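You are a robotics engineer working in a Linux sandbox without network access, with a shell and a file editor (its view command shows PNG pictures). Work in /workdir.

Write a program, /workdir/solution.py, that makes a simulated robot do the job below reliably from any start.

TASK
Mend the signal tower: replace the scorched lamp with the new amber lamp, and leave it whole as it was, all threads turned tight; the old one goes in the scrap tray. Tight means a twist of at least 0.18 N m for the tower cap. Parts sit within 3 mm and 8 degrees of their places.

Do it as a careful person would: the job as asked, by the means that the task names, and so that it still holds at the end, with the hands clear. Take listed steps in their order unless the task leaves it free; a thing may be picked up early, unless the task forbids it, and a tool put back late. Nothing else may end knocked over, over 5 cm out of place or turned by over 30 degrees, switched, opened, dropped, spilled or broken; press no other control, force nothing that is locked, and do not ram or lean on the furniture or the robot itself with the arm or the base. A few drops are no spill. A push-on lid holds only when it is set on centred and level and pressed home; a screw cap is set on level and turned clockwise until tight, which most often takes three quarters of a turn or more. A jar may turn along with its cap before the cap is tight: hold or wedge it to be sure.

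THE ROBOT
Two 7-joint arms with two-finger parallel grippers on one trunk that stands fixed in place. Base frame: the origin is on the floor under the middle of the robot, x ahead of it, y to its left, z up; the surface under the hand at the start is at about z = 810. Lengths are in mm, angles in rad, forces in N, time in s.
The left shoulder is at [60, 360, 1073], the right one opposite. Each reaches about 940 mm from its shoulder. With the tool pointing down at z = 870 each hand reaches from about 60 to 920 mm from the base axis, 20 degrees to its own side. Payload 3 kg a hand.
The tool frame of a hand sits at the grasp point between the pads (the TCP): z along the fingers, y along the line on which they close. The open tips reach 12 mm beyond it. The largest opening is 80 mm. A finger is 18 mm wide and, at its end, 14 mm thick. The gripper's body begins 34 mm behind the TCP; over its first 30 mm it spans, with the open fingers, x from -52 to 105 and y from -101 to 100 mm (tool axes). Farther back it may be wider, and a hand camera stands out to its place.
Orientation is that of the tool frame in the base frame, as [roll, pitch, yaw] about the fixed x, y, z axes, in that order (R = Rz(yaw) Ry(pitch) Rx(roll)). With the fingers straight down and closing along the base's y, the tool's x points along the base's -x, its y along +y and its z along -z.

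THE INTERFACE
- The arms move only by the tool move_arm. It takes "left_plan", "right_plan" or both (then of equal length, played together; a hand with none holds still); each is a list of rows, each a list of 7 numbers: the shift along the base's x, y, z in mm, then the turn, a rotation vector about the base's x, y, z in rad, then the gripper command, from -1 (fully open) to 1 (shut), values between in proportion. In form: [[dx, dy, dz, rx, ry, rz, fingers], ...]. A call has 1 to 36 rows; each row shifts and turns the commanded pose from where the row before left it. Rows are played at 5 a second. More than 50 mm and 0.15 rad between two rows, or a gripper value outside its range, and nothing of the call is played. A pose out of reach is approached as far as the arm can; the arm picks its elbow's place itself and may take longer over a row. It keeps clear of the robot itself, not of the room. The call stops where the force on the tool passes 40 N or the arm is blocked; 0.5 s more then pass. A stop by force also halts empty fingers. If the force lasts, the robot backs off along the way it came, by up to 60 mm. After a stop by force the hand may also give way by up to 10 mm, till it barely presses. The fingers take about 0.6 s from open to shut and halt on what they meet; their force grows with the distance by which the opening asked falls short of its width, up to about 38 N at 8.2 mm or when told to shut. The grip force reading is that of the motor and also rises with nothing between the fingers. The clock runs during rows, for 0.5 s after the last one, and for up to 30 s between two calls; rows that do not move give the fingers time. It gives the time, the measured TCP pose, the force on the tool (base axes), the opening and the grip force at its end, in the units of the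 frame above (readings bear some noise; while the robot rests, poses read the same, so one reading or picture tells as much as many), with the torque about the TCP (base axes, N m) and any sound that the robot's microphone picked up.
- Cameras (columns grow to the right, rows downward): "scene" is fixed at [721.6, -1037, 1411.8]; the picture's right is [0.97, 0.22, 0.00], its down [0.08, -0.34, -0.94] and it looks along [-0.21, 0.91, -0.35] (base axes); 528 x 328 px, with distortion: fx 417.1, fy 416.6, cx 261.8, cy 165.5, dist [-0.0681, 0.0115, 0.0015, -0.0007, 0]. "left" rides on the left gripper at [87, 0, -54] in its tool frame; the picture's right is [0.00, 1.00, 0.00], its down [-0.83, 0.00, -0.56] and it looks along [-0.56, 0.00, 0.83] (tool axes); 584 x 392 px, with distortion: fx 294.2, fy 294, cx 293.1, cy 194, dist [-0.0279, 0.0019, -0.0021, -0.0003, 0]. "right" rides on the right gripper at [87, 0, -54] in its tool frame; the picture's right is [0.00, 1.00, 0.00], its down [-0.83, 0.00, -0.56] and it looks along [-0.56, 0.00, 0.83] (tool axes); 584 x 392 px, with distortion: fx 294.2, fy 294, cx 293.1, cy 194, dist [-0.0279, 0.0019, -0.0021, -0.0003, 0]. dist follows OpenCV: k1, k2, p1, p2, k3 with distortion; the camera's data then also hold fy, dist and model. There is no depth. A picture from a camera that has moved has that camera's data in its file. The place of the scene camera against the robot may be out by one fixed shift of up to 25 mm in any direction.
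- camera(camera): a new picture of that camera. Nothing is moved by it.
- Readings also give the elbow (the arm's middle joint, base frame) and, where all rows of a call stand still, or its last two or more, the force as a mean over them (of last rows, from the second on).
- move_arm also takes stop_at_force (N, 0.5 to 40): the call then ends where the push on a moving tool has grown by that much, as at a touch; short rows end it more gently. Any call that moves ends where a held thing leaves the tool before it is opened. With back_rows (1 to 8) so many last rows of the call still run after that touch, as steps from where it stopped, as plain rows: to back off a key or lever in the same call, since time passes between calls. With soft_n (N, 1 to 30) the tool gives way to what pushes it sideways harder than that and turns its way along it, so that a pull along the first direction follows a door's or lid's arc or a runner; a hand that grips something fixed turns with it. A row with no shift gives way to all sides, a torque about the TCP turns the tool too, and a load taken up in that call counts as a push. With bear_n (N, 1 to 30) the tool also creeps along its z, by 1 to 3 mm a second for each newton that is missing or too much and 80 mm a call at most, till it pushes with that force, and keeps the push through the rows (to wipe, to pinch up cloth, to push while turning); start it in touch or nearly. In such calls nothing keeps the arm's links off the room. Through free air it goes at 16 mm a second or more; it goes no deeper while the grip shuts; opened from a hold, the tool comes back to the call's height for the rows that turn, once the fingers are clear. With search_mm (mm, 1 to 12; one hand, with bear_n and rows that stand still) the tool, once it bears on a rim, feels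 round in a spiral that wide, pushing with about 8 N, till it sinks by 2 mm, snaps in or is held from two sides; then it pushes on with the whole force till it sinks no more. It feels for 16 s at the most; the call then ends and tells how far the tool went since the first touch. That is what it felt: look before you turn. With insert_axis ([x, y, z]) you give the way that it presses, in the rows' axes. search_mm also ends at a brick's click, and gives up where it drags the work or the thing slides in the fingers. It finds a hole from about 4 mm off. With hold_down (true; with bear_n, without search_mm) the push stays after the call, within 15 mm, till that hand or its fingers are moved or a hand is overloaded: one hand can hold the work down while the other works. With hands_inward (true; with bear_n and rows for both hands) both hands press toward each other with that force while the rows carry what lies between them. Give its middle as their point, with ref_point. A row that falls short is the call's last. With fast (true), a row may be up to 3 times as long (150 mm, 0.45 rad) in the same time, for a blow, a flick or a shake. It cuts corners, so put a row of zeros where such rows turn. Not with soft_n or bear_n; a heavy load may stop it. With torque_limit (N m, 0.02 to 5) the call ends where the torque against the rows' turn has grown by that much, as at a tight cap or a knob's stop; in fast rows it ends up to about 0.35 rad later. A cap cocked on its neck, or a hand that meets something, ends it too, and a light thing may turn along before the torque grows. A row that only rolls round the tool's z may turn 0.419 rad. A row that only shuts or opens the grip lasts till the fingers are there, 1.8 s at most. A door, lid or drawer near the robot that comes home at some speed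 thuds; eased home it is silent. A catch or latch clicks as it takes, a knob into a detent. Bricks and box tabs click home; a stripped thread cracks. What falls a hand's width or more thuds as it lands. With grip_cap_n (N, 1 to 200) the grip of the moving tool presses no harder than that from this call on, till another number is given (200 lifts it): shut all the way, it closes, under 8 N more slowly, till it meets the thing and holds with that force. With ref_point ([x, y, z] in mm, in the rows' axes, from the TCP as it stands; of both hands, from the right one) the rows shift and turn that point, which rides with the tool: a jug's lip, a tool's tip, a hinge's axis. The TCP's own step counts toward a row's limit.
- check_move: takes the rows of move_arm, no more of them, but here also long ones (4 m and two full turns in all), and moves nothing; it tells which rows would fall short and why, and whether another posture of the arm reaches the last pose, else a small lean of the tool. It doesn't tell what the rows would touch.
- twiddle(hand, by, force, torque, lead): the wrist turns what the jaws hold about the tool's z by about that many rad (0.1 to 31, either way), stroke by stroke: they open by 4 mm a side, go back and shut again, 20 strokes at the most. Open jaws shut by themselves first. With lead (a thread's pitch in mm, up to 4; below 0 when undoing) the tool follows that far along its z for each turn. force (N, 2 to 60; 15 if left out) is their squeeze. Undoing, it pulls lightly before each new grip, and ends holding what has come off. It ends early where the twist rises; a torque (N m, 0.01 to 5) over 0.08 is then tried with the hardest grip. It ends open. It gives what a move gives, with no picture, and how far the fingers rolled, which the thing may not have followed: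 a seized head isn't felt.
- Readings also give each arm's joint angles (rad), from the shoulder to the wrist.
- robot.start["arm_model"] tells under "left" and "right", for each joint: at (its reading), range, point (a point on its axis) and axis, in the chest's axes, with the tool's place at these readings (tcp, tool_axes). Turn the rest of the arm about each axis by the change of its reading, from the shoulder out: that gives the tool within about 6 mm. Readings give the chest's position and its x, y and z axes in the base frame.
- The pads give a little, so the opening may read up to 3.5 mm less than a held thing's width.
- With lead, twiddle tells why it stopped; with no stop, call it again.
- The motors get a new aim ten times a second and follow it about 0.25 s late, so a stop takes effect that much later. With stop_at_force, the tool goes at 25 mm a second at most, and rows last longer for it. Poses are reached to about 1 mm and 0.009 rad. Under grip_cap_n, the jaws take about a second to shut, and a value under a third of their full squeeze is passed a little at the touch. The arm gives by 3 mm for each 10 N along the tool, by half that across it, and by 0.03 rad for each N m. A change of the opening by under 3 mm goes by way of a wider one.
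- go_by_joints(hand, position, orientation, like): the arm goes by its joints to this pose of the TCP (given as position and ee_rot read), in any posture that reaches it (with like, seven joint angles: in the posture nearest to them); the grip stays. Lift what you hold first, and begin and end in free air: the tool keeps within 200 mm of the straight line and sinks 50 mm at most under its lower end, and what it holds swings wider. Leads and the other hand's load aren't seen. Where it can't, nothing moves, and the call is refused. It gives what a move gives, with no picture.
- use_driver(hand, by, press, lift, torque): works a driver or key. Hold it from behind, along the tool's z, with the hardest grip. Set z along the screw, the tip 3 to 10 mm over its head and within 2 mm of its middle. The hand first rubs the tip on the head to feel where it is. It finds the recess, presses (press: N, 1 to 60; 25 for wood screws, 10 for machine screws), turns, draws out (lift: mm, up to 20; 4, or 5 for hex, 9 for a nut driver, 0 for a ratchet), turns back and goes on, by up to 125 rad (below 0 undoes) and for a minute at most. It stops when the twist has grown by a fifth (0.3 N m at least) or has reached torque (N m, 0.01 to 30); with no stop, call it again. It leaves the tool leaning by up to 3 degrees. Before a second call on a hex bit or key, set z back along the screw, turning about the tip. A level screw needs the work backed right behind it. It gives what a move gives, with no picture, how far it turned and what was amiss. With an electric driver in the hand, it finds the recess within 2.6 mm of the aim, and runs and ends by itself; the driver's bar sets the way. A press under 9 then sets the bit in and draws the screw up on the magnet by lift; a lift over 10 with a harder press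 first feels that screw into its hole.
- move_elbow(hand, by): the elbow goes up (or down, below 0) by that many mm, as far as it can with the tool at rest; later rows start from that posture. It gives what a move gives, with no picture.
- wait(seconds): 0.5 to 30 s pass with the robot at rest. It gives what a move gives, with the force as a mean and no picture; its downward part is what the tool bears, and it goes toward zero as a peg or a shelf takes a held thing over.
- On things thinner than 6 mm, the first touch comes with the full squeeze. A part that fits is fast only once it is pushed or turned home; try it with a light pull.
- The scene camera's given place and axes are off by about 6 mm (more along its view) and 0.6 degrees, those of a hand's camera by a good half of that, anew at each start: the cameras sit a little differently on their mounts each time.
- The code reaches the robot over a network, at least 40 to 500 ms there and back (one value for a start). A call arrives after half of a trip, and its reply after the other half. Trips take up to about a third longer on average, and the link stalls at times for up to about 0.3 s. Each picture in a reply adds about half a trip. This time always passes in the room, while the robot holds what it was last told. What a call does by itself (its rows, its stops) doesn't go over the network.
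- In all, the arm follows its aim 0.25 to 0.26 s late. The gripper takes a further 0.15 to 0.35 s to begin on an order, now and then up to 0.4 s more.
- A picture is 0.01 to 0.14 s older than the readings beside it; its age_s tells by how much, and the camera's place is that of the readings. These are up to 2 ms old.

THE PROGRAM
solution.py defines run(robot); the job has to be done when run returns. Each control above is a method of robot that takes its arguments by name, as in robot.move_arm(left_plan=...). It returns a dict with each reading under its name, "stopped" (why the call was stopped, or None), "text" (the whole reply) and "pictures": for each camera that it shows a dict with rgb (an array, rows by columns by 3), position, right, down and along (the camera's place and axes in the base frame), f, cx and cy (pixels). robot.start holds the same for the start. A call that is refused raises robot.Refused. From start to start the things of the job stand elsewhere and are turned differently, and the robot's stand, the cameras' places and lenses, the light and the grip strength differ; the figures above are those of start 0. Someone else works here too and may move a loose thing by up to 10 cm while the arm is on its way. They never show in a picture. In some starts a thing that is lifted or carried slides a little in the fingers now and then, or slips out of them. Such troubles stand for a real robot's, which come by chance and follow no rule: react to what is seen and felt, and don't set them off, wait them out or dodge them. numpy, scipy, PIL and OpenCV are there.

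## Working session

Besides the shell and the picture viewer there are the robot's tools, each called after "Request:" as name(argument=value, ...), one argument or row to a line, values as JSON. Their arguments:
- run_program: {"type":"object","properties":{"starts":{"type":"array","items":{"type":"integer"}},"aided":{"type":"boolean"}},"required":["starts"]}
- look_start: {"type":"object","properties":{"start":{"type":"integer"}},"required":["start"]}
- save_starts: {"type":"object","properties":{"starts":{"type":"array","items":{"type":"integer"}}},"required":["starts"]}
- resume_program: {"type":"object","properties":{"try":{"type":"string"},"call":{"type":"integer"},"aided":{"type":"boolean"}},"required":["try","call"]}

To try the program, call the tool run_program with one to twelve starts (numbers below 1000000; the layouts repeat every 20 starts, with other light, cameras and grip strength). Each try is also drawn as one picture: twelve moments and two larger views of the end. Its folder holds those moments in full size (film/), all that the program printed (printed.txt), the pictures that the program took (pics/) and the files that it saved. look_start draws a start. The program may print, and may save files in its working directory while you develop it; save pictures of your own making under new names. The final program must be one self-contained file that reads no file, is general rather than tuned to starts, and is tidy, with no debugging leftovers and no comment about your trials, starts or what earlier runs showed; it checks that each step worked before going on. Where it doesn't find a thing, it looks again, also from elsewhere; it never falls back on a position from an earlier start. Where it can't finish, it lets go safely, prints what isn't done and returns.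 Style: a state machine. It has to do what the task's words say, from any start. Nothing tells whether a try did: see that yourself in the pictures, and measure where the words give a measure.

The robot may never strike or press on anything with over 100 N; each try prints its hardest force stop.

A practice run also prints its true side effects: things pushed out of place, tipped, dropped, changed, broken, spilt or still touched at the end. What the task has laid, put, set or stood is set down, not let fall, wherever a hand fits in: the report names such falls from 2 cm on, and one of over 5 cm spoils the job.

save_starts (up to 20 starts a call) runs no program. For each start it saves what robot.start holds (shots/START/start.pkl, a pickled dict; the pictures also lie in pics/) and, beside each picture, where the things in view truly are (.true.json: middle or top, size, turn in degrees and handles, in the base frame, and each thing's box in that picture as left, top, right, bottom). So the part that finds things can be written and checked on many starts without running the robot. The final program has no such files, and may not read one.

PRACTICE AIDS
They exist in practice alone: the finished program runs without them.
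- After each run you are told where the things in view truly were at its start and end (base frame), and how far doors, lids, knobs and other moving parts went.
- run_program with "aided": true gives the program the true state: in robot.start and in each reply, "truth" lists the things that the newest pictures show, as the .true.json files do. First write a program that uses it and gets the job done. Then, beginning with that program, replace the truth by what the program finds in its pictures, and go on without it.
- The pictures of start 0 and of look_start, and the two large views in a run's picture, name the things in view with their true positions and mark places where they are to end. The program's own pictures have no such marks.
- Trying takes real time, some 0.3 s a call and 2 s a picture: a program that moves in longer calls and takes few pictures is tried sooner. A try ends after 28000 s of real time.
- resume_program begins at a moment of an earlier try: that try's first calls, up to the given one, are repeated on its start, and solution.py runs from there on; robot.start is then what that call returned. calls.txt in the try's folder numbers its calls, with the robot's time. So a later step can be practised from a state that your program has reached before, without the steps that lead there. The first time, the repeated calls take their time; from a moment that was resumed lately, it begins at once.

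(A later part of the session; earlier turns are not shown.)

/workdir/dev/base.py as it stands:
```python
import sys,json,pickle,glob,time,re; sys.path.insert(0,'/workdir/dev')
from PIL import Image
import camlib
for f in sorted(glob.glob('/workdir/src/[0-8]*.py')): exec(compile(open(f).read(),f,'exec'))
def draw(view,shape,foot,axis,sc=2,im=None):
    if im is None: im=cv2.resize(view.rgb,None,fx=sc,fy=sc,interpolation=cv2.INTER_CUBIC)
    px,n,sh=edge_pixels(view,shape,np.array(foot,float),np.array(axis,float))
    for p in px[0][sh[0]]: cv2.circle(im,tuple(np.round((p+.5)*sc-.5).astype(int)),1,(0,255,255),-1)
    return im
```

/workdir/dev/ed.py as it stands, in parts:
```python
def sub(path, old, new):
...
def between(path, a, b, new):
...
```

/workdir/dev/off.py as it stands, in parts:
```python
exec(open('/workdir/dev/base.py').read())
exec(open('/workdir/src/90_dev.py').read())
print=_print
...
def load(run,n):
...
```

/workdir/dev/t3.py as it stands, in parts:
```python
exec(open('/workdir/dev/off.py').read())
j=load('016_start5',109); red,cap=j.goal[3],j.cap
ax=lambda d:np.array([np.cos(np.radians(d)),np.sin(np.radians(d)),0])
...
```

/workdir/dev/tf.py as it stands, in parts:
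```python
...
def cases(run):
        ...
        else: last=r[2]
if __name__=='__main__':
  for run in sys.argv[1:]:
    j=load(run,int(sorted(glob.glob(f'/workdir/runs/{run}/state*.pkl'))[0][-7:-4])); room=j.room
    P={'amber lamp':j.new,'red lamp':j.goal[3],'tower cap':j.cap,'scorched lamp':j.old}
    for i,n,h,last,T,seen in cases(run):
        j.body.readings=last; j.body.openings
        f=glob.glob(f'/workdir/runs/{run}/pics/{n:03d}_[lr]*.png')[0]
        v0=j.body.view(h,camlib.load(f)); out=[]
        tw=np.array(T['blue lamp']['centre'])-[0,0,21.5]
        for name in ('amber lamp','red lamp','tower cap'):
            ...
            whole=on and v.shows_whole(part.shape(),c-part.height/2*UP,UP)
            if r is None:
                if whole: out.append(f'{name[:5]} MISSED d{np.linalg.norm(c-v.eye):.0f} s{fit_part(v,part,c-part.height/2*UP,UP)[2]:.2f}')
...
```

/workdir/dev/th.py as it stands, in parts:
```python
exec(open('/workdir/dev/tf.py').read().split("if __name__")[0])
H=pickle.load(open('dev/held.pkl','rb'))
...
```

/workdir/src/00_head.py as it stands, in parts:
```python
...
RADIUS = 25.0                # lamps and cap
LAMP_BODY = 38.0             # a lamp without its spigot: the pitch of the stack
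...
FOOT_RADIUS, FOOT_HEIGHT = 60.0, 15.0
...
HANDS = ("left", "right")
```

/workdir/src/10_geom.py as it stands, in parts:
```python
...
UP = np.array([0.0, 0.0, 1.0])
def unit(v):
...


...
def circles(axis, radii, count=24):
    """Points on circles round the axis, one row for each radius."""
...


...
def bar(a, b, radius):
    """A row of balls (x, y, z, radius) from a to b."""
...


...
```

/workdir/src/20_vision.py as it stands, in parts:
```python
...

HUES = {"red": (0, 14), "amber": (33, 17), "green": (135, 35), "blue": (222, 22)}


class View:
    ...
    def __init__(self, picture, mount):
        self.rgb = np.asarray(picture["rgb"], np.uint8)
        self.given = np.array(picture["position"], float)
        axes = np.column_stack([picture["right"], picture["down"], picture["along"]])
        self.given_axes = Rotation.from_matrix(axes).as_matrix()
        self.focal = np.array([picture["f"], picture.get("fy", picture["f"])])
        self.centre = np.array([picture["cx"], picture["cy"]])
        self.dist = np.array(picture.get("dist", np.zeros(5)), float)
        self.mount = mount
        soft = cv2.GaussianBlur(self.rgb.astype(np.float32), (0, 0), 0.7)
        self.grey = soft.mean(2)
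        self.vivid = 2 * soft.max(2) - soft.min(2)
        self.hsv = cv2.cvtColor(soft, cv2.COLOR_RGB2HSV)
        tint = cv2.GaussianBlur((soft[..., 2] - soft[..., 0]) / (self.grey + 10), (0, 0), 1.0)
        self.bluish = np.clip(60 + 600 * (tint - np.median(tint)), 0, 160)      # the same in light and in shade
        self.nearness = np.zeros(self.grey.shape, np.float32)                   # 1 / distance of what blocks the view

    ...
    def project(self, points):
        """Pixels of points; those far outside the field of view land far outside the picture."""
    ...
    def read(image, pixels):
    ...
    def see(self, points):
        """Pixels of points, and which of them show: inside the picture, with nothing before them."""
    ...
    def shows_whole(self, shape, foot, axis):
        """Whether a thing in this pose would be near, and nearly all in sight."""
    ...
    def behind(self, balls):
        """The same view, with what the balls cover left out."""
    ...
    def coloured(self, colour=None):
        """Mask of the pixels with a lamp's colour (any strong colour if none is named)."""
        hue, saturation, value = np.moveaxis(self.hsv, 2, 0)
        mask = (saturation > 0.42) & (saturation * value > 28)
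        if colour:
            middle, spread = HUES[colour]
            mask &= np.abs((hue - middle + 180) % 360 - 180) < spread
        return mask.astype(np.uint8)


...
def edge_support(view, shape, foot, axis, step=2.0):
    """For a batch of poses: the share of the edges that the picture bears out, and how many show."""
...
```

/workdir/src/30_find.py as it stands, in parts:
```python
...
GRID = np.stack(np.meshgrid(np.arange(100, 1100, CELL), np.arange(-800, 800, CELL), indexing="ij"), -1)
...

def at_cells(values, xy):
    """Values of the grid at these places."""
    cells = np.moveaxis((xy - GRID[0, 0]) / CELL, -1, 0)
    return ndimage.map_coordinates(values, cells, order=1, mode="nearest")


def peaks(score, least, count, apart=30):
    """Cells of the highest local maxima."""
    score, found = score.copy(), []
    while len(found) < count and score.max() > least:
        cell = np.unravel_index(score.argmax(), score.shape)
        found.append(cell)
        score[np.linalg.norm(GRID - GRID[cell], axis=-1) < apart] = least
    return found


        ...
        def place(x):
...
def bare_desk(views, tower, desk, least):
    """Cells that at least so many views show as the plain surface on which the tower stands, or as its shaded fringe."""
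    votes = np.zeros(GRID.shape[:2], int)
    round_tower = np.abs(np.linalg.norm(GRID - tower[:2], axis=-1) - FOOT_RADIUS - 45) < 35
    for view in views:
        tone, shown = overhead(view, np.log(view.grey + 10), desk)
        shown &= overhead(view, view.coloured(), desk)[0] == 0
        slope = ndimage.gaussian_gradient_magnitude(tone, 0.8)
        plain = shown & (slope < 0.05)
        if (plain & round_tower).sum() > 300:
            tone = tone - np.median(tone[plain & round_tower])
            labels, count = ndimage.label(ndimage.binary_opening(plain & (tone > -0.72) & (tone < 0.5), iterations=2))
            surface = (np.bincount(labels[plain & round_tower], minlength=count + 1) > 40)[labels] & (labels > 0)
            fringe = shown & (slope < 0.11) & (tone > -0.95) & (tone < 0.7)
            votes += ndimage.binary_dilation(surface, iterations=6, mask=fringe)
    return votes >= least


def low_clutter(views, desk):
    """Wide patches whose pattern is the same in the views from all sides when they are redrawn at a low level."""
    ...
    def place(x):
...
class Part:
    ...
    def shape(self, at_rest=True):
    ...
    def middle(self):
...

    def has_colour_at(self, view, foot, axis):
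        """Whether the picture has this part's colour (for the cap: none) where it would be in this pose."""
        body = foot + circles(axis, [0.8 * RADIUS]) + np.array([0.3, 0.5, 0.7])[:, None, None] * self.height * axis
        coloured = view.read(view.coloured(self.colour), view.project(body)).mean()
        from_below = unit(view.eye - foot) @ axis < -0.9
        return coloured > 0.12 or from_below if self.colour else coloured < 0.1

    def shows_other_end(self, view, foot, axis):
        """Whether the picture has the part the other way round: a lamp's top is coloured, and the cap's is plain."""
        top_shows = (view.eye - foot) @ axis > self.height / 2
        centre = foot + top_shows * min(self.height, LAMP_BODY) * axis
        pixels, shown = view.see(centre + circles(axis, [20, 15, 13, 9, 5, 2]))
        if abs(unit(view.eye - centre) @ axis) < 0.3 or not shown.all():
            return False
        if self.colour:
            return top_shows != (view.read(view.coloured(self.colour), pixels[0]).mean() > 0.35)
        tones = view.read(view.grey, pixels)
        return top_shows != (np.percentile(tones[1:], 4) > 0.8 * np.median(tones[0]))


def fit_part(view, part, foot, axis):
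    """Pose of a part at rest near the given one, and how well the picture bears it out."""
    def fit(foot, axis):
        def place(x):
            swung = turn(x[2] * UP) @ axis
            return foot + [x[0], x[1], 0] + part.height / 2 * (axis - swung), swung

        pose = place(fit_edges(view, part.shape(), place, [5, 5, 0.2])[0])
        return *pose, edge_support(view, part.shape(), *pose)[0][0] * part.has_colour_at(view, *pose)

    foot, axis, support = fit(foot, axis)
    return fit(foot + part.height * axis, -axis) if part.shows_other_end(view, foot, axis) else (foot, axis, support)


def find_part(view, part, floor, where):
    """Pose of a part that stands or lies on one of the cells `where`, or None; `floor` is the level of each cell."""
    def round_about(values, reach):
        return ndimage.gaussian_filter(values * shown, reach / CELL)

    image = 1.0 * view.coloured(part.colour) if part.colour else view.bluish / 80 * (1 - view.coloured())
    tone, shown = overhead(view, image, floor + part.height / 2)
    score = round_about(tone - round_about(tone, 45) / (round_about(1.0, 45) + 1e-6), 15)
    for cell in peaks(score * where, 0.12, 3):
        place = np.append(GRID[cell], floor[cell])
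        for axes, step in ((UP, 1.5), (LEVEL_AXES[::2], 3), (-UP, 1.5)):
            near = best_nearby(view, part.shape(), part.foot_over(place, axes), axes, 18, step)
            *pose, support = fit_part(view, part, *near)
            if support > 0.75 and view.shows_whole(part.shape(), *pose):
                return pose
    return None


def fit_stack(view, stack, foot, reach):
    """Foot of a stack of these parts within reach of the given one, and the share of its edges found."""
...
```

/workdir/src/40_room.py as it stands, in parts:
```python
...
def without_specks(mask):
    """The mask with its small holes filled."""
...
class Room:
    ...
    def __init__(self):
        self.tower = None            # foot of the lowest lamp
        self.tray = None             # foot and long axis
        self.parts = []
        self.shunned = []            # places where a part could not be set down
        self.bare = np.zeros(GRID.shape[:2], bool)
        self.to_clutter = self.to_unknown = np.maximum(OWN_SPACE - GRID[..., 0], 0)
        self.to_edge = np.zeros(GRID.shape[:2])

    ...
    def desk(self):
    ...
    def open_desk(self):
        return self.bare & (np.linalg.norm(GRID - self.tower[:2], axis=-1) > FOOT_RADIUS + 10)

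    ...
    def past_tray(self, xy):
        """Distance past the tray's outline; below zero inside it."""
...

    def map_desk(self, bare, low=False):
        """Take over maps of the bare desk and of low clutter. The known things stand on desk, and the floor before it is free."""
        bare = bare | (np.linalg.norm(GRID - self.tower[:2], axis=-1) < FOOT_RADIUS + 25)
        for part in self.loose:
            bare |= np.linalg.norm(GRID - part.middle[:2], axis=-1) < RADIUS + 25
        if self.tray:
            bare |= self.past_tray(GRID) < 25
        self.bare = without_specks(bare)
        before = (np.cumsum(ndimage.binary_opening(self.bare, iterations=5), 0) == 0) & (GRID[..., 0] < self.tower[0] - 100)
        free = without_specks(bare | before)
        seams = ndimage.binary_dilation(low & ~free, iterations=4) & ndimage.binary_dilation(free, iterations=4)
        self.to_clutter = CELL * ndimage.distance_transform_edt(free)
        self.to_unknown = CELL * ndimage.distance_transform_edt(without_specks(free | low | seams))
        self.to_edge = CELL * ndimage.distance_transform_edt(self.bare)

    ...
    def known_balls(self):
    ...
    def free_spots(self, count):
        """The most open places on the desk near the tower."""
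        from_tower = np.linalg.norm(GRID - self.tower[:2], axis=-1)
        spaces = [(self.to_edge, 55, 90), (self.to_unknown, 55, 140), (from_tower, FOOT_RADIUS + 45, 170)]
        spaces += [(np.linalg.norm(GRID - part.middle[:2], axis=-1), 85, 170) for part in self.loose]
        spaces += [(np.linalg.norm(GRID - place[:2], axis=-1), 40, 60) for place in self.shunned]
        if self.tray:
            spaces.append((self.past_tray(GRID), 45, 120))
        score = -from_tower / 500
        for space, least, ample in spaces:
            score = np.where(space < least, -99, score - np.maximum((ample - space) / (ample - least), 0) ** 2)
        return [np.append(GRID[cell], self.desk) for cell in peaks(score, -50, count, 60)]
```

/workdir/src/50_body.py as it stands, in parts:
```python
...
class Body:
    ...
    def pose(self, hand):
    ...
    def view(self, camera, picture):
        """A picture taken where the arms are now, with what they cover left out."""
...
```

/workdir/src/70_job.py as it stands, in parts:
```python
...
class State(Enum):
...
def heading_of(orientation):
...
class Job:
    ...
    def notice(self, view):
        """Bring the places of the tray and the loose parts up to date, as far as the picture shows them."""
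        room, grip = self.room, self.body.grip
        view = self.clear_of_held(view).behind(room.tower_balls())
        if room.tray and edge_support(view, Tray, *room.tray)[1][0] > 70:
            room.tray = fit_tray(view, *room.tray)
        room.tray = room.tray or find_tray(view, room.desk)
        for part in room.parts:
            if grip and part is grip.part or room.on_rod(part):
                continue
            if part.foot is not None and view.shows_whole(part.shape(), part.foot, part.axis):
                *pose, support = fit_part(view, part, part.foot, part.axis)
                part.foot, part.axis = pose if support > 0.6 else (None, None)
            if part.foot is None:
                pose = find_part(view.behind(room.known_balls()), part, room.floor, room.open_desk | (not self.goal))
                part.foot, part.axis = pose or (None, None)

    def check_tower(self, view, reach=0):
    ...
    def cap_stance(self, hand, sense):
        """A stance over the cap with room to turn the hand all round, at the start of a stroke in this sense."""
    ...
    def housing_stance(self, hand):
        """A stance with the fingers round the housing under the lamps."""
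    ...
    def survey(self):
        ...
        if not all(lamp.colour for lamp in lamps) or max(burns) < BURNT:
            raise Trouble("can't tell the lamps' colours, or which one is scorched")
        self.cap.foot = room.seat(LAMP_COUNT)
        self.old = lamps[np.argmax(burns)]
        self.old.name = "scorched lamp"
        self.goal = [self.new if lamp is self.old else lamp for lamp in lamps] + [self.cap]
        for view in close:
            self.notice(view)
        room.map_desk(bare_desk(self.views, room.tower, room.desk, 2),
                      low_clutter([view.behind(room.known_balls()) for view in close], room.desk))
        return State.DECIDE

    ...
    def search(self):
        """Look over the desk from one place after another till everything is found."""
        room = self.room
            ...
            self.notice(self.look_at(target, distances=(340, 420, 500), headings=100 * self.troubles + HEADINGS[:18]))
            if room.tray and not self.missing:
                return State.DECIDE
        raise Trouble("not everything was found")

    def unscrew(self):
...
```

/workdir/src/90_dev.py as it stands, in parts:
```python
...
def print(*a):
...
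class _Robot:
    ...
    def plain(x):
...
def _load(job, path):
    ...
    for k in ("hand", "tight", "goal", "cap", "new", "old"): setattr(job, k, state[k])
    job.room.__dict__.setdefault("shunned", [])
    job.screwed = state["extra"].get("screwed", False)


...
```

```bash
cd /workdir; cat > dev/tg.py <<'E'
exec(open('/workdir/dev/tf.py').read().split("if __name__")[0])
def samples(runs):
  for run in runs:
    j=load(run,int(sorted(glob.glob(f'/workdir/runs/{run}/state*.pkl'))[0][-7:-4])); room=j.room
    P={'amber lamp':j.new,'red lamp':j.goal[3],'tower cap':j.cap,'scorched lamp':j.old}
    for i,n,h,last,T,seen in cases(run):
        if h=='scene' or 'blue lamp' not in T: continue
        j.body.readings=last; v0=None
        tw=np.array(T['blue lamp']['centre'])-[0,0,21.5]
        for name,part in P.items():
            if name not in seen or T[name]['centre'][2]>845: continue
            c=np.array(T[name]['centre'])
            if v0 is None: v0=j.body.view(h,camlib.load(glob.glob(f'/workdir/runs/{run}/pics/{n:03d}_[lr]*.png')[0]))
            balls=[bar(tw-60*UP,tw+76*UP,28)]+[np.append(T[o]['centre'],33)[None] for o in P if o!=name and o in T and T[o]['centre'][2]>845]
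            v=v0.behind(np.vstack(balls)); foot=c-part.height/2*UP
            if T[name]['tilt']<10 and v.shows_whole(part.shape(),foot,UP): yield run,n,name,part,v,foot
if __name__=='__main__':
    tot=0; crops=[]
    for run,n,name,part,v,foot in samples(sys.argv[1:]):
        tot+=1; f,a,s=fit_part(v,part,foot,UP)
        if s<0.75 or a[2]<0.9:
            raw=edge_support(v,part.shape(),foot,UP)[0][0]
            print(len(crops),run,n,name,'s %.2f raw %.2f'%(s,raw),'flip' if a[2]<0 else '', 'nocolour' if not part.has_colour_at(v,foot,UP) else '','d%.0f'%np.linalg.norm(foot-v.eye),flush=True)
            u=v.project(foot+part.height/2*UP); crops.append(cv2.resize(cv2.getRectSubPix(v.rgb,(90,90),tuple(u)),(180,180)))
            cv2.putText(crops[-1],str(len(crops)-1),(3,16),0,.55,(0,255,0),2)
    print('of',tot)
    while len(crops)%8 or not crops: crops.append(np.zeros((180,180,3),np.uint8))
    Image.fromarray(np.vstack([np.hstack(crops[i:i+8]) for i in range(0,len(crops),8)])).save('/workdir/pics/tg.png')
E
timeout 560 python3 -u dev/tg.py $(cd runs; ls -d 020_* 022_*)
```

```text
0 020_start22 119 tower cap s 0.85 raw 0.84 flip  d155
1 020_start22 248 scorched lamp s 0.70 raw 0.48   d375
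2 020_start24 312 scorched lamp s 0.73 raw 0.73   d486
3 020_start27 206 red lamp s 0.03 raw 0.94 flip  d398
4 020_start27 277 scorched lamp s 0.69 raw 0.39   d369
5 020_start28 24 amber lamp s -0.03 raw 0.85 flip  d443
6 022_start30 17 amber lamp s 0.04 raw 0.77 flip  d403
7 022_start30 229 scorched lamp s 0.60 raw 0.47   d401
8 022_start31 19 amber lamp s 0.00 raw 0.95 flip  d366
9 022_start31 39 amber lamp s 0.03 raw 0.97 flip  d371
10 022_start31 53 amber lamp s 0.41 raw 0.89 flip  d492
11 022_start31 68 amber lamp s 0.52 raw 0.88 flip  d498
12 022_start31 93 amber lamp s 0.45 raw 0.88 flip  d499
13 022_start31 97 amber lamp s 0.41 raw 0.88 flip  d499
14 022_start31 100 amber lamp s 0.40 raw 0.88 flip  d499
15 022_start32 117 tower cap s 0.90 raw 0.95 flip  d163
16 022_start32 275 scorched lamp s 0.62 raw 0.52   d379
17 022_start34 141 red lamp s -0.01 raw 0.82 flip  d440
18 022_start34 176 red lamp s 0.01 raw 0.85 flip  d440
19 022_start34 183 red lamp s -0.00 raw 0.87 flip  d440
20 022_start34 252 scorched lamp s 0.75 raw 0.58   d477
21 022_start35 18 amber lamp s 0.04 raw 0.93 flip nocolour d386
22 022_start35 34 amber lamp s 0.33 raw 0.92 flip nocolour d389
23 022_start36 15 amber lamp s 0.03 raw 1.00 flip  d405
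24 022_start36 224 scorched lamp s 0.51 raw 0.39   d281
25 022_start36 275 scorched lamp s 0.73 raw 0.51   d364
26 022_start37 210 red lamp s 0.05 raw 0.85 flip  d379
27 022_start37 264 scorched lamp s 0.74 raw 0.50   d381
28 022_start39 7 amber lamp s 0.12 raw 0.98 flip nocolour d380
29 022_start39 48 amber lamp s 0.07 raw 0.91 flip  d399
30 022_start39 309 scorched lamp s 0.74 raw 0.75   d491
31 022_start40 267 scorched lamp s 0.72 raw 0.55   d383
of 503
```

View /workdir/pics/tg.png

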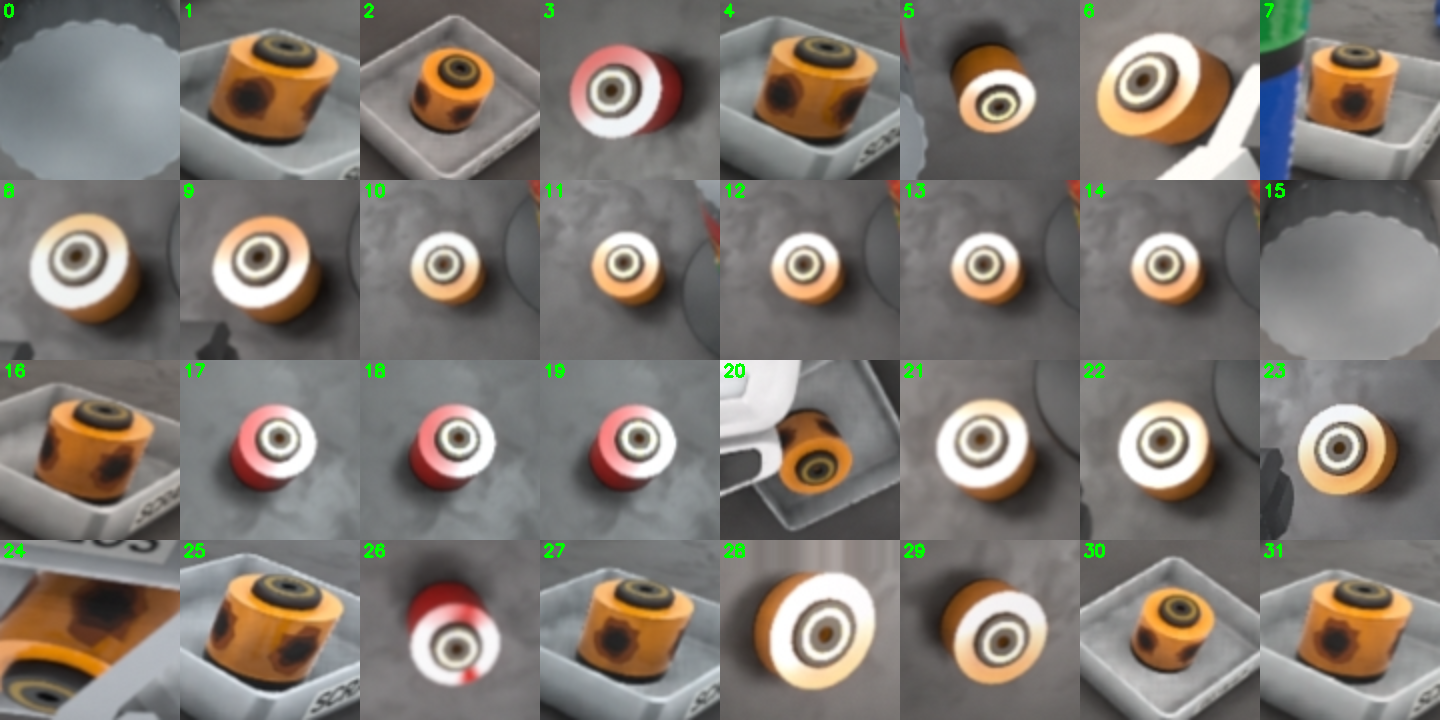

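```bash
cd /workdir; cat dev/th.py | head -40; cat > /tmp/t2.py <<'E'
exec(open('/workdir/dev/tg.py').read().split("if __name__")[0])
import pickle
out=[]
def feat(v,part,foot,axis):
    top=(v.eye-foot)@axis>part.height/2
    centre=foot+top*min(part.height,LAMP_BODY)*axis
    px,sh=v.see(centre+circles(axis,np.arange(0,22,1.0)+0.01))
    if not sh.all() or abs(unit(v.eye-centre)@axis)<.3: return None
    return dict(top=top,grey=v.read(v.grey,px),vivid=v.read(v.vivid,px),col=v.read(v.coloured(part.colour),px),value=v.read(v.hsv[...,2],px),cos=abs(unit(v.eye-centre)@axis),d=np.linalg.norm(v.eye-centre))
for run,n,name,part,v,foot in samples(sys.argv[1:]):
    f=feat(v,part,foot,UP)
    if f: out.append(dict(f,run=run,n=n,name=name))
for run in [r.split('/')[-1] for r in sorted(glob.glob('/workdir/runs/01[6-9]_start5'))]:
    try:
        j=load('016_start5',109)
        for i,n,h,last,T,seen in cases(run):
            if h=='scene' or last is None: continue
            j.body.readings=last
            for name,part in (('red lamp',j.goal[3]),('tower cap',j.cap)):
                if name in seen and T[name]['tilt']>170 and T[name]['centre'][2]<845:
                    v=j.body.view(h,camlib.load(glob.glob(f'/workdir/runs/{run}/pics/{n:03d}_[lr]*.png')[0]))
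                    foot=np.array(T[name]['centre'])+part.height/2*UP
                    if v.shows_whole(part.shape(),foot,-UP):
                        f=feat(v,part,foot,-UP)
                        if f: out.append(dict(f,run=run,n=n,name=name))
    except Exception as e: print(run,repr(e))
pickle.dump(out,open('/workdir/dev/ends.pkl','wb')); print(len(out),sum(not o['top'] for o in out))
E
timeout 560 python3 -u /tmp/t2.py $(cd runs; ls -d 020_* 022_*)
```

```text
exec(open('/workdir/dev/tf.py').read().split("if __name__")[0])
H=pickle.load(open('dev/held.pkl','rb'))
def held(run,i):
    d=H[run,i]; j=load(run,d['state']); j.body.readings=d['last']; g=j.body.grip
    v=j.body.view(d['h'],camlib.load(glob.glob(f"/workdir/runs/{run}/pics/{d['n']:03d}_[lr]*.png")[0]))
    return j,g,v,j.body.pose(d['h']),dTraceback (most recent call last):
  File "/tmp/t2.py", line 1, in <module>
    exec(open('/workdir/dev/tg.py').read().split("if __name__")[0])
    ~~~~^^^^^^^^^^^^^^^^^^^^^^^^^^^^^^^^^^^^^^^^^^^^^^^^^^^^^^^^^^^
  File "<string>", line 1
    exec(open('/workdir/dev/tf.py').read().split("
                                                 ^
SyntaxError: unterminated string literal (detected at line 1)
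```

```bash
cd /workdir; sed -i '1s/.*/exec(open("\/workdir\/dev\/tg.py").read().rsplit("if __name__",1)[0])/' /tmp/t2.py; timeout 560 python3 -u /tmp/t2.py $(cd runs; ls -d 020_* 022_*); cat > /tmp/t3.py <<'E'
import pickle,numpy as np
np.set_printoptions(precision=2,suppress=True,linewidth=200)
O=pickle.load(open('/workdir/dev/ends.pkl','rb'))
pc=lambda a: np.percentile(a,[0,1,5,50,95,99,100])
for top in (True,False):
    L=[o for o in O if 'lamp' in o['name'] and bool(o['top'])==top]
    if not L: continue
    print('lamp top',top,len(L))
    print(' col',pc([o['col'][20].mean() for o in L]))
    print(' vivid20',pc([np.median(o['vivid'][20]) for o in L]))
    print(' value20',pc([np.median(o['value'][20]) for o in L]))
    print(' value13',pc([np.median(o['value'][13]) for o in L]))
    print(' ratio',pc([np.median(o['vivid'][20])/np.median(o['vivid'][13]) for o in L]))
    print(' glare13',pc([np.median(o['value'][13]) for o in L if o['col'][20].mean()<.4] or [0]))
    print(' glare20',pc([np.median(o['value'][20]) for o in L if o['col'][20].mean()<.4] or [0]))
for top in (True,False):
    L=[o for o in O if 'cap' in o['name'] and bool(o['top'])==top]
    print('cap top',top,len(L))
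    if not L: continue
    f1=[np.percentile(o['grey'][[15,13,9,5,2]],4)/np.median(o['grey'][20]) for o in L]
    print(' old',pc(f1))
    for k in (2,3,4):
        f2=[np.percentile(np.abs(np.log(o['grey'][k:20]/o['grey'][:20-k])).max(0),50) for o in L]
        print(' step',k,pc(f2))
    if not top:
        for o in L: print(o['run'],o['n'],'%.2f %.0f'%(o['cos'],o['d']),np.median(o['grey'],1).round(0))
E
python3 /tmp/t3.py
```

```text
477 6
lamp top True 333
 col [0.   0.05 0.33 1.   1.   1.   1.  ]
 vivid20 [246.6  255.64 292.76 401.51 459.21 469.97 474.7 ]
 value20 [139.97 153.4  183.3  236.39 254.75 254.93 254.95]
 value13 [ 39.69  44.28  54.12 107.77 150.73 159.14 167.54]
 ratio [1.32 1.47 1.63 2.37 5.92 6.37 7.01]
 glare13 [107.2  110.65 121.09 145.98 161.52 166.26 167.54]
 glare20 [192.4  205.04 240.5  254.39 254.91 254.93 254.93]
lamp top False 2
 col [0. 0. 0. 0. 0. 0. 0.]
 vivid20 [63.98 64.13 64.72 71.36 78.01 78.6  78.75]
 value20 [60.25 60.4  61.01 67.8  74.59 75.2  75.35]
 value13 [121.08 121.36 122.5  135.32 148.13 149.27 149.56]
 ratio [0.32 0.32 0.32 0.32 0.32 0.32 0.32]
 glare13 [121.08 121.36 122.5  135.32 148.13 149.27 149.56]
 glare20 [60.25 60.4  61.01 67.8  74.59 75.2  75.35]
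cap top True 138
 old [0.79 0.8  0.9  0.97 1.   1.01 1.02]
 step 2 [0.01 0.01 0.01 0.01 0.02 0.03 0.04]
 step 3 [0.01 0.01 0.01 0.02 0.03 0.04 0.05]
 step 4 [0.01 0.01 0.01 0.02 0.04 0.05 0.07]
cap top False 4
 old [0.15 0.16 0.17 0.27 0.85 0.93 0.95]
 step 2 [0.02 0.04 0.09 0.57 1.15 1.22 1.24]
 step 3 [0.03 0.05 0.12 0.73 1.25 1.31 1.32]
 step 4 [0.04 0.05 0.13 0.84 1.28 1.31 1.32]
019_start5 265 0.50 120 [ 99. 100. 100. 100. 100. 100.  99.  99.  98.  98.  97.  96.  95.  95.  94.  94.  95.  95.  96.  97.  97.  97.]
019_start5 272 0.48 119 [ 94.  94.  92.  89.  86.  81.  75.  65.  54.  41.  39.  39.  42.  48.  62.  86. 112. 127. 131. 132. 132. 132.]
019_start5 275 0.90 230 [ 99. 106. 126. 147. 158. 156. 154. 152. 153. 150. 145. 140. 141. 140. 136. 136. 156. 173. 176. 176. 176. 175.]
019_start5 280 0.94 250 [ 37.  45.  75. 114. 136. 136. 134. 132. 130. 125. 120. 117. 117. 118. 115. 116. 135. 144. 146. 147. 146. 149.]
```

```bash
cd /workdir; python3 - <<'E'
exec(open('/workdir/dev/ed.py').read())
sub('src/20_vision.py','''        self.hsv = cv2.cvtColor(soft, cv2.COLOR_RGB2HSV)
''','''        self.hsv = cv2.cvtColor(soft, cv2.COLOR_RGB2HSV)
        self.glare = (self.hsv[..., 2] > 190) & (self.hsv[..., 1] <= SATURATED)
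''')
sub('src/20_vision.py','''"blue": (222, 22)}
''','''"blue": (222, 22)}
SATURATED = 0.42
''')
sub('src/20_vision.py','(saturation > 0.42)','(saturation > SATURATED)')
between('src/30_find.py','    def has_colour_at(','def fit_part(','''    def has_colour_at(self, view, foot, axis):
        """Whether the picture has this part's colour (for the cap: none) where it would be in this pose."""
        body = foot + circles(axis, [0.8 * RADIUS]) + np.array([0.3, 0.5, 0.7])[:, None, None] * self.height * axis
        if not self.colour:
            return view.read(view.coloured(), view.project(body)).mean() < 0.1
        from_below = unit(view.eye - foot) @ axis < -0.9
        return from_below or view.read(view.coloured(self.colour) | view.glare, view.project(body)).mean() > 0.12

    def shows_other_end(self, view, foot, axis):
        """Whether the picture has the part the other way round: a lamp's top is bright, and the cap's is plain."""
        top_shows = (view.eye - foot) @ axis > self.height / 2
        centre = foot + top_shows * min(self.height, LAMP_BODY) * axis
        pixels, shown = view.see(centre + circles(axis, np.arange(20, -1, -2)))
        if abs(unit(view.eye - centre) @ axis) < 0.3 or not shown.all():
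            return False
        if self.colour:
            return top_shows != (view.read(view.coloured(self.colour) | view.glare, pixels[0]).mean() > 0.35)
        tones = np.log(view.read(view.grey, pixels) + 1)
        return top_shows != (np.median(np.abs(tones[2:] - tones[:-2]).max(0)) < 0.12)


''')
E
sed -n '/def has_colour_at/,/^def find_part/p' src/30_find.py; cat dev/ed.py; timeout 560 python3 -u dev/tg.py $(cd runs; ls -d 020_* 022_*)
```

```text
    def has_colour_at(self, view, foot, axis):
        """Whether the picture has this part's colour (for the cap: none) where it would be in this pose."""
        body = foot + circles(axis, [0.8 * RADIUS]) + np.array([0.3, 0.5, 0.7])[:, None, None] * self.height * axis
        coloured = view.read(view.coloured(self.colour), view.project(body)).mean()
        from_below = unit(view.eye - foot) @ axis < -0.9
        return coloured > 0.12 or from_below if self.colour else coloured < 0.1

    def shows_other_end(self, view, foot, axis):
        """Whether the picture has the part the other way round: a lamp's top is coloured, and the cap's is plain."""
        top_shows = (view.eye - foot) @ axis > self.height / 2
        centre = foot + top_shows * min(self.height, LAMP_BODY) * axis
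        pixels, shown = view.see(centre + circles(axis, [20, 15, 13, 9, 5, 2]))
        if abs(unit(view.eye - centre) @ axis) < 0.3 or not shown.all():
            return False
        if self.colour:
            return top_shows != (view.read(view.coloured(self.colour), pixels[0]).mean() > 0.35)
        tones = view.read(view.grey, pixels)
        return top_shows != (np.percentile(tones[1:], 4) > 0.8 * np.median(tones[0]))


def fit_part(view, part, foot, axis):
    """Pose of a part at rest near the given one, and how well the picture bears it out."""
    def fit(foot, axis):
        def place(x):
            swung = turn(x[2] * UP) @ axis
            return foot + [x[0], x[1], 0] + part.height / 2 * (axis - swung), swung

        pose = place(fit_edges(view, part.shape(), place, [5, 5, 0.2])[0])
        return *pose, edge_support(view, part.shape(), *pose)[0][0] * part.has_colour_at(view, *pose)

    foot, axis, support = fit(foot, axis)
    return fit(foot + part.height * axis, -axis) if part.shows_other_end(view, foot, axis) else (foot, axis, support)


def find_part(view, part, floor, where):
def sub(path, old, new):
    path='/workdir/src/'+path; s=open(path).read(); assert s.count(old)==1,(path,old,s.count(old)); open(path,'w').write(s.replace(old,new))
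def between(path, a, b, new):
    path='/workdir/src/'+path; s=open(path).read(); assert s.count(a)==1,(a,s.count(a)); i=s.index(a); k=s.index(b,i+1) if b else len(s); open(path,'w').write(s[:i]+new+s[k:])
0 020_start22 119 tower cap s 0.85 raw 0.84 flip  d155
1 020_start22 248 scorched lamp s 0.70 raw 0.48   d375
2 020_start24 312 scorched lamp s 0.73 raw 0.73   d486
3 020_start27 206 red lamp s 0.03 raw 0.94 flip  d398
4 020_start27 277 scorched lamp s 0.69 raw 0.39   d369
5 020_start28 24 amber lamp s -0.03 raw 0.85 flip  d443
6 022_start30 17 amber lamp s 0.04 raw 0.77 flip  d403
7 022_start30 229 scorched lamp s 0.60 raw 0.47   d401
8 022_start31 19 amber lamp s 0.00 raw 0.95 flip  d366
9 022_start31 39 amber lamp s 0.03 raw 0.97 flip  d371
10 022_start31 53 amber lamp s 0.41 raw 0.89 flip  d492
11 022_start31 68 amber lamp s 0.52 raw 0.88 flip  d498
12 022_start31 93 amber lamp s 0.45 raw 0.88 flip  d499
13 022_start31 97 amber lamp s 0.41 raw 0.88 flip  d499
14 022_start31 100 amber lamp s 0.40 raw 0.88 flip  d499
15 022_start32 117 tower cap s 0.90 raw 0.95 flip  d163
16 022_start32 275 scorched lamp s 0.62 raw 0.52   d379
17 022_start34 141 red lamp s -0.01 raw 0.82 flip  d440
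18 022_start34 176 red lamp s 0.01 raw 0.85 flip  d440
19 022_start34 183 red lamp s -0.00 raw 0.87 flip  d440
20 022_start34 252 scorched lamp s 0.75 raw 0.58   d477
21 022_start35 18 amber lamp s 0.04 raw 0.93 flip nocolour d386
22 022_start35 34 amber lamp s 0.33 raw 0.92 flip nocolour d389
23 022_start36 15 amber lamp s 0.03 raw 1.00 flip  d405
24 022_start36 224 scorched lamp s 0.51 raw 0.39   d281
25 022_start36 275 scorched lamp s 0.73 raw 0.51   d364
26 022_start37 210 red lamp s 0.05 raw 0.85 flip  d379
27 022_start37 264 scorched lamp s 0.74 raw 0.50   d381
28 022_start39 7 amber lamp s 0.12 raw 0.98 flip nocolour d380
29 022_start39 48 amber lamp s 0.07 raw 0.91 flip  d399
30 022_start39 309 scorched lamp s 0.74 raw 0.75   d491
31 022_start40 267 scorched lamp s 0.72 raw 0.55   d383
of 503Traceback (most recent call last):
  File "<stdin>", line 2, in <module>
  File "<string>", line 2, in sub
FileNotFoundError: [Errno 2] No such file or directory: '/workdir/src/src/20_vision.py'
```

```bash
cd /workdir; python3 - <<'E'
exec(open('/workdir/dev/ed.py').read())
sub('20_vision.py','''        self.hsv = cv2.cvtColor(soft, cv2.COLOR_RGB2HSV)
''','''        self.hsv = cv2.cvtColor(soft, cv2.COLOR_RGB2HSV)
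        self.glare = (self.hsv[..., 2] > 190) & (self.hsv[..., 1] <= SATURATED)
''')
sub('20_vision.py','''"blue": (222, 22)}
''','''"blue": (222, 22)}
SATURATED = 0.42
''')
sub('20_vision.py','(saturation > 0.42)','(saturation > SATURATED)')
between('30_find.py','    def has_colour_at(','def fit_part(','''    def has_colour_at(self, view, foot, axis):
        """Whether the picture has this part's colour (for the cap: none) where it would be in this pose."""
        body = foot + circles(axis, [0.8 * RADIUS]) + np.array([0.3, 0.5, 0.7])[:, None, None] * self.height * axis
        if not self.colour:
            return view.read(view.coloured(), view.project(body)).mean() < 0.1
        from_below = unit(view.eye - foot) @ axis < -0.9
        return from_below or view.read(view.coloured(self.colour) | view.glare, view.project(body)).mean() > 0.12

    def shows_other_end(self, view, foot, axis):
        """Whether the picture has the part the other way round: a lamp's top is bright, and the cap's is plain."""
        top_shows = (view.eye - foot) @ axis > self.height / 2
        centre = foot + top_shows * min(self.height, LAMP_BODY) * axis
        pixels, shown = view.see(centre + circles(axis, np.arange(20, -1, -2)))
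        if abs(unit(view.eye - centre) @ axis) < 0.3 or not shown.all():
            return False
        if self.colour:
            return top_shows != (view.read(view.coloured(self.colour) | view.glare, pixels[0]).mean() > 0.35)
        tones = np.log(view.read(view.grey, pixels) + 1)
        return top_shows != (np.median(np.abs(tones[2:] - tones[:-2]).max(0)) < 0.12)


''')
sub('40_room.py','''        self.bare = np.zeros(GRID.shape[:2], bool)
''','''        self.bare = self.low = np.zeros(GRID.shape[:2], bool)        # bare desk, and flat clutter
''')
between('40_room.py','    def map_desk(','        self.bare = without_specks(bare)','''    def map_desk(self, bare):
        """Take over a map of the bare desk. The known things stand on desk, and the floor before it is free."""
        covered = [(self.tower, from_place(self.tower) - FOOT_RADIUS)]
        covered += [(part.middle, from_place(part.middle) - RADIUS) for part in self.loose]
        covered += [(self.tray[0], self.past_tray(GRID))] if self.tray else []
        bare = np.any([bare, *(past < 25 for place, past in covered if not bare.flat[from_place(place).argmin()])], 0)
''')
sub('40_room.py','''        before = (np.cumsum(ndimage.binary_opening(self.bare, iterations=5), 0) == 0) & (GRID[..., 0] < self.tower[0] - 100)
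        free = without_specks(bare | before)
        seams = ndimage.binary_dilation(low & ~free, iterations=4) & ndimage.binary_dilation(free, iterations=4)
''','''        before = np.cumsum(ndimage.binary_opening(self.bare, iterations=5), 0) == 0
        free = without_specks(bare | before & (GRID[..., 0] < self.tower[0] - 100))
        seams = ndimage.binary_dilation(self.low & ~free, iterations=4) & ndimage.binary_dilation(free, iterations=4)
''')
sub('40_room.py','without_specks(free | low | seams)','without_specks(free | self.low | seams)')
sub('40_room.py','(np.linalg.norm(GRID - self.tower[:2], axis=-1) > FOOT_RADIUS + 10)','(from_place(self.tower) > FOOT_RADIUS + 10)')
sub('40_room.py','from_tower = np.linalg.norm(GRID - self.tower[:2], axis=-1)','from_tower = from_place(self.tower)')
sub('40_room.py','(np.linalg.norm(GRID - part.middle[:2], axis=-1), 85, 170)','(from_place(part.middle), 85, 170)')
sub('40_room.py','(np.linalg.norm(GRID - place[:2], axis=-1), 40, 60)','(from_place(place), 40, 60)')
sub('30_find.py','''def at_cells(''','''def from_place(place):
    """Distance of each cell from a place."""
    return np.linalg.norm(GRID - place[:2], axis=-1)


def at_cells(''')
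sub('30_find.py','score[np.linalg.norm(GRID - GRID[cell], axis=-1) < apart]','score[from_place(GRID[cell]) < apart]')
sub('30_find.py','np.abs(np.linalg.norm(GRID - tower[:2], axis=-1) - FOOT_RADIUS - 45)','np.abs(from_place(tower) - FOOT_RADIUS - 45)')
sub('70_job.py','''        room.map_desk(bare_desk(self.views, room.tower, room.desk, 2),
                      low_clutter([view.behind(room.known_balls()) for view in close], room.desk))
''','''        room.low = low_clutter([view.behind(room.known_balls()) for view in close], room.desk)
        room.map_desk(bare_desk(self.views, room.tower, room.desk, 2))
''')
sub('70_job.py','''                pose = find_part(view.behind(room.known_balls()), part, room.floor, room.open_desk | (not self.goal))
                part.foot, part.axis = pose or (None, None)
''','''                where = room.open_desk | (part is self.new)
                part.foot, part.axis = find_part(view.behind(room.known_balls()), part, room.floor, where)
''')
sub('30_find.py','''                return pose
    return None


def fit_stack''','''                return pose
    return None, None


def fit_stack''')
sub('30_find.py','''"""Pose of a part that stands or lies on one of the cells `where`, or None; `floor` is the level of each cell."""''','''"""Foot and axis of a part that rests on one of the cells `where`, if any; `floor` is the level of each cell."""''')
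sub('70_job.py','''            if room.tray and not self.missing:
                return State.DECIDE
''','''            if room.tray and not self.missing:
                room.map_desk(room.bare)
                return State.DECIDE
''')
sub('90_dev.py','''    job.room.__dict__.setdefault("shunned", [])
''','''    job.room.__dict__.setdefault("shunned", [])
    if "low" not in state["room"]: job.room.low = (job.room.to_unknown > 0) & (job.room.to_clutter == 0)
''')
E
sed -i 's/if r is None:/if r[0] is None:/' dev/tf.py; timeout 560 python3 -u dev/tg.py $(cd runs; ls -d 020_* 022_*)
```

```text
0 020_start22 248 scorched lamp s 0.70 raw 0.48   d375
1 020_start24 312 scorched lamp s 0.73 raw 0.73   d486
2 020_start27 277 scorched lamp s 0.69 raw 0.39   d369
3 022_start30 229 scorched lamp s 0.60 raw 0.47   d401
4 022_start32 275 scorched lamp s 0.62 raw 0.52   d379
5 022_start34 252 scorched lamp s 0.75 raw 0.58   d477
6 022_start36 224 scorched lamp s 0.51 raw 0.39   d281
7 022_start36 275 scorched lamp s 0.73 raw 0.51   d364
8 022_start37 264 scorched lamp s 0.74 raw 0.50   d381
9 022_start39 309 scorched lamp s 0.74 raw 0.75   d491
10 022_start40 267 scorched lamp s 0.72 raw 0.55   d383
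of 503
```

```bash
cd /workdir; sed -i "s/        j.body.readings=last; j.body.openings/        if h=='scene' or 'tower cap' not in T: continue\n        j.body.readings=last/" dev/tf.py; timeout 570 python3 -u dev/tf.py 022_start35 022_start39 022_start34 > /tmp/tf.out 2>&1; grep -c . /tmp/tf.out; grep "MISSED\|FALSE\|Error" /tmp/tf.out | cut -c1-170; head -8 /tmp/tf.out
```

```text
63
022_start35 7 
022_start35 12 
022_start35 18 amber 1.3 s0.97 0.8s
022_start35 25 amber 1.2 s0.95 0.8s
022_start35 29 amber 1.3 s1.00 0.6s
022_start35 34 amber 1.5 s0.97 0.6s
022_start35 42 amber 1.2 s0.91 0.7s
022_start35 47 amber 1.3 s0.92 0.7s
```

```bash
cd /workdir; cat > /tmp/t4.py <<'E'
exec(open('/workdir/dev/off.py').read())
for run in sys.argv[1:]:
    n=int(sorted(glob.glob(f'/workdir/runs/{run}/state*.pkl'))[1 if run[-2:] in('31','35') else 0][-7:-4])
    j=load(run,n); room=j.room; room.map_desk(room.bare)
    print(run,room.tower,j.new.foot-room.tower,[ (h,(lambda s: s and (round(heading_of(s.orientation)),round(s.cost,2)))(j.housing_stance(h)),(lambda s: s and round(s.cost,2))(j.cap_stance(h,1))) for h in HANDS],flush=True)
    out=[]
    for r in (90,150):
        for a in range(0,360,45):
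            j.new.foot=np.append(room.tower[:2]+r*np.array([np.cos(np.radians(a)),np.sin(np.radians(a))]),room.desk)
            out.append(''.join(h[0] if j.housing_stance(h) else '-' for h in HANDS))
    print('   ',' '.join(out),flush=True)
E
timeout 570 python3 -u /tmp/t4.py 022_start31 022_start35 022_start32 022_start33 022_start38
```

```text
022_start31 [630.3 -20.3 895.9] [-19.1  99.7 -85. ] [('left', (40, np.float64(1.61)), np.float64(0.4)), ('right', (-40, np.float64(1.7)), np.float64(0.34))]
    lr lr lr lr lr lr lr lr lr lr lr lr lr lr lr lr
022_start35 [529.6  30.2 895.4] [-51.3  80.9 -85. ] [('left', (60, np.float64(1.56)), np.float64(0.38)), ('right', (-10, np.float64(1.86)), np.float64(0.32))]
    lr lr lr lr lr lr lr lr lr lr lr lr lr lr lr lr
022_start32 [680.4  30.4 894.9] [ 66.  -71.4 -85. ] [('left', (40, np.float64(1.6)), np.float64(0.43)), ('right', (-40, np.float64(1.6)), np.float64(0.49))]
    lr lr lr lr lr lr lr lr lr lr lr lr lr lr lr lr
022_start33 [579.9 130.3 894.8] [ 47.9 200.  -85. ] [('left', (60, np.float64(1.56)), np.float64(0.37)), ('right', (-30, np.float64(1.67)), np.float64(0.44))]
    lr lr lr lr lr lr lr lr lr lr lr lr lr lr lr lr
022_start38 [630.5 -20.  895.5] [-106.7  111.4  -85. ] [('left', (40, np.float64(1.56)), np.float64(0.4)), ('right', (-20, np.float64(1.85)), np.float64(0.33))]
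    lr lr lr lr lr lr lr lr lr lr lr lr lr lr lr lr
```

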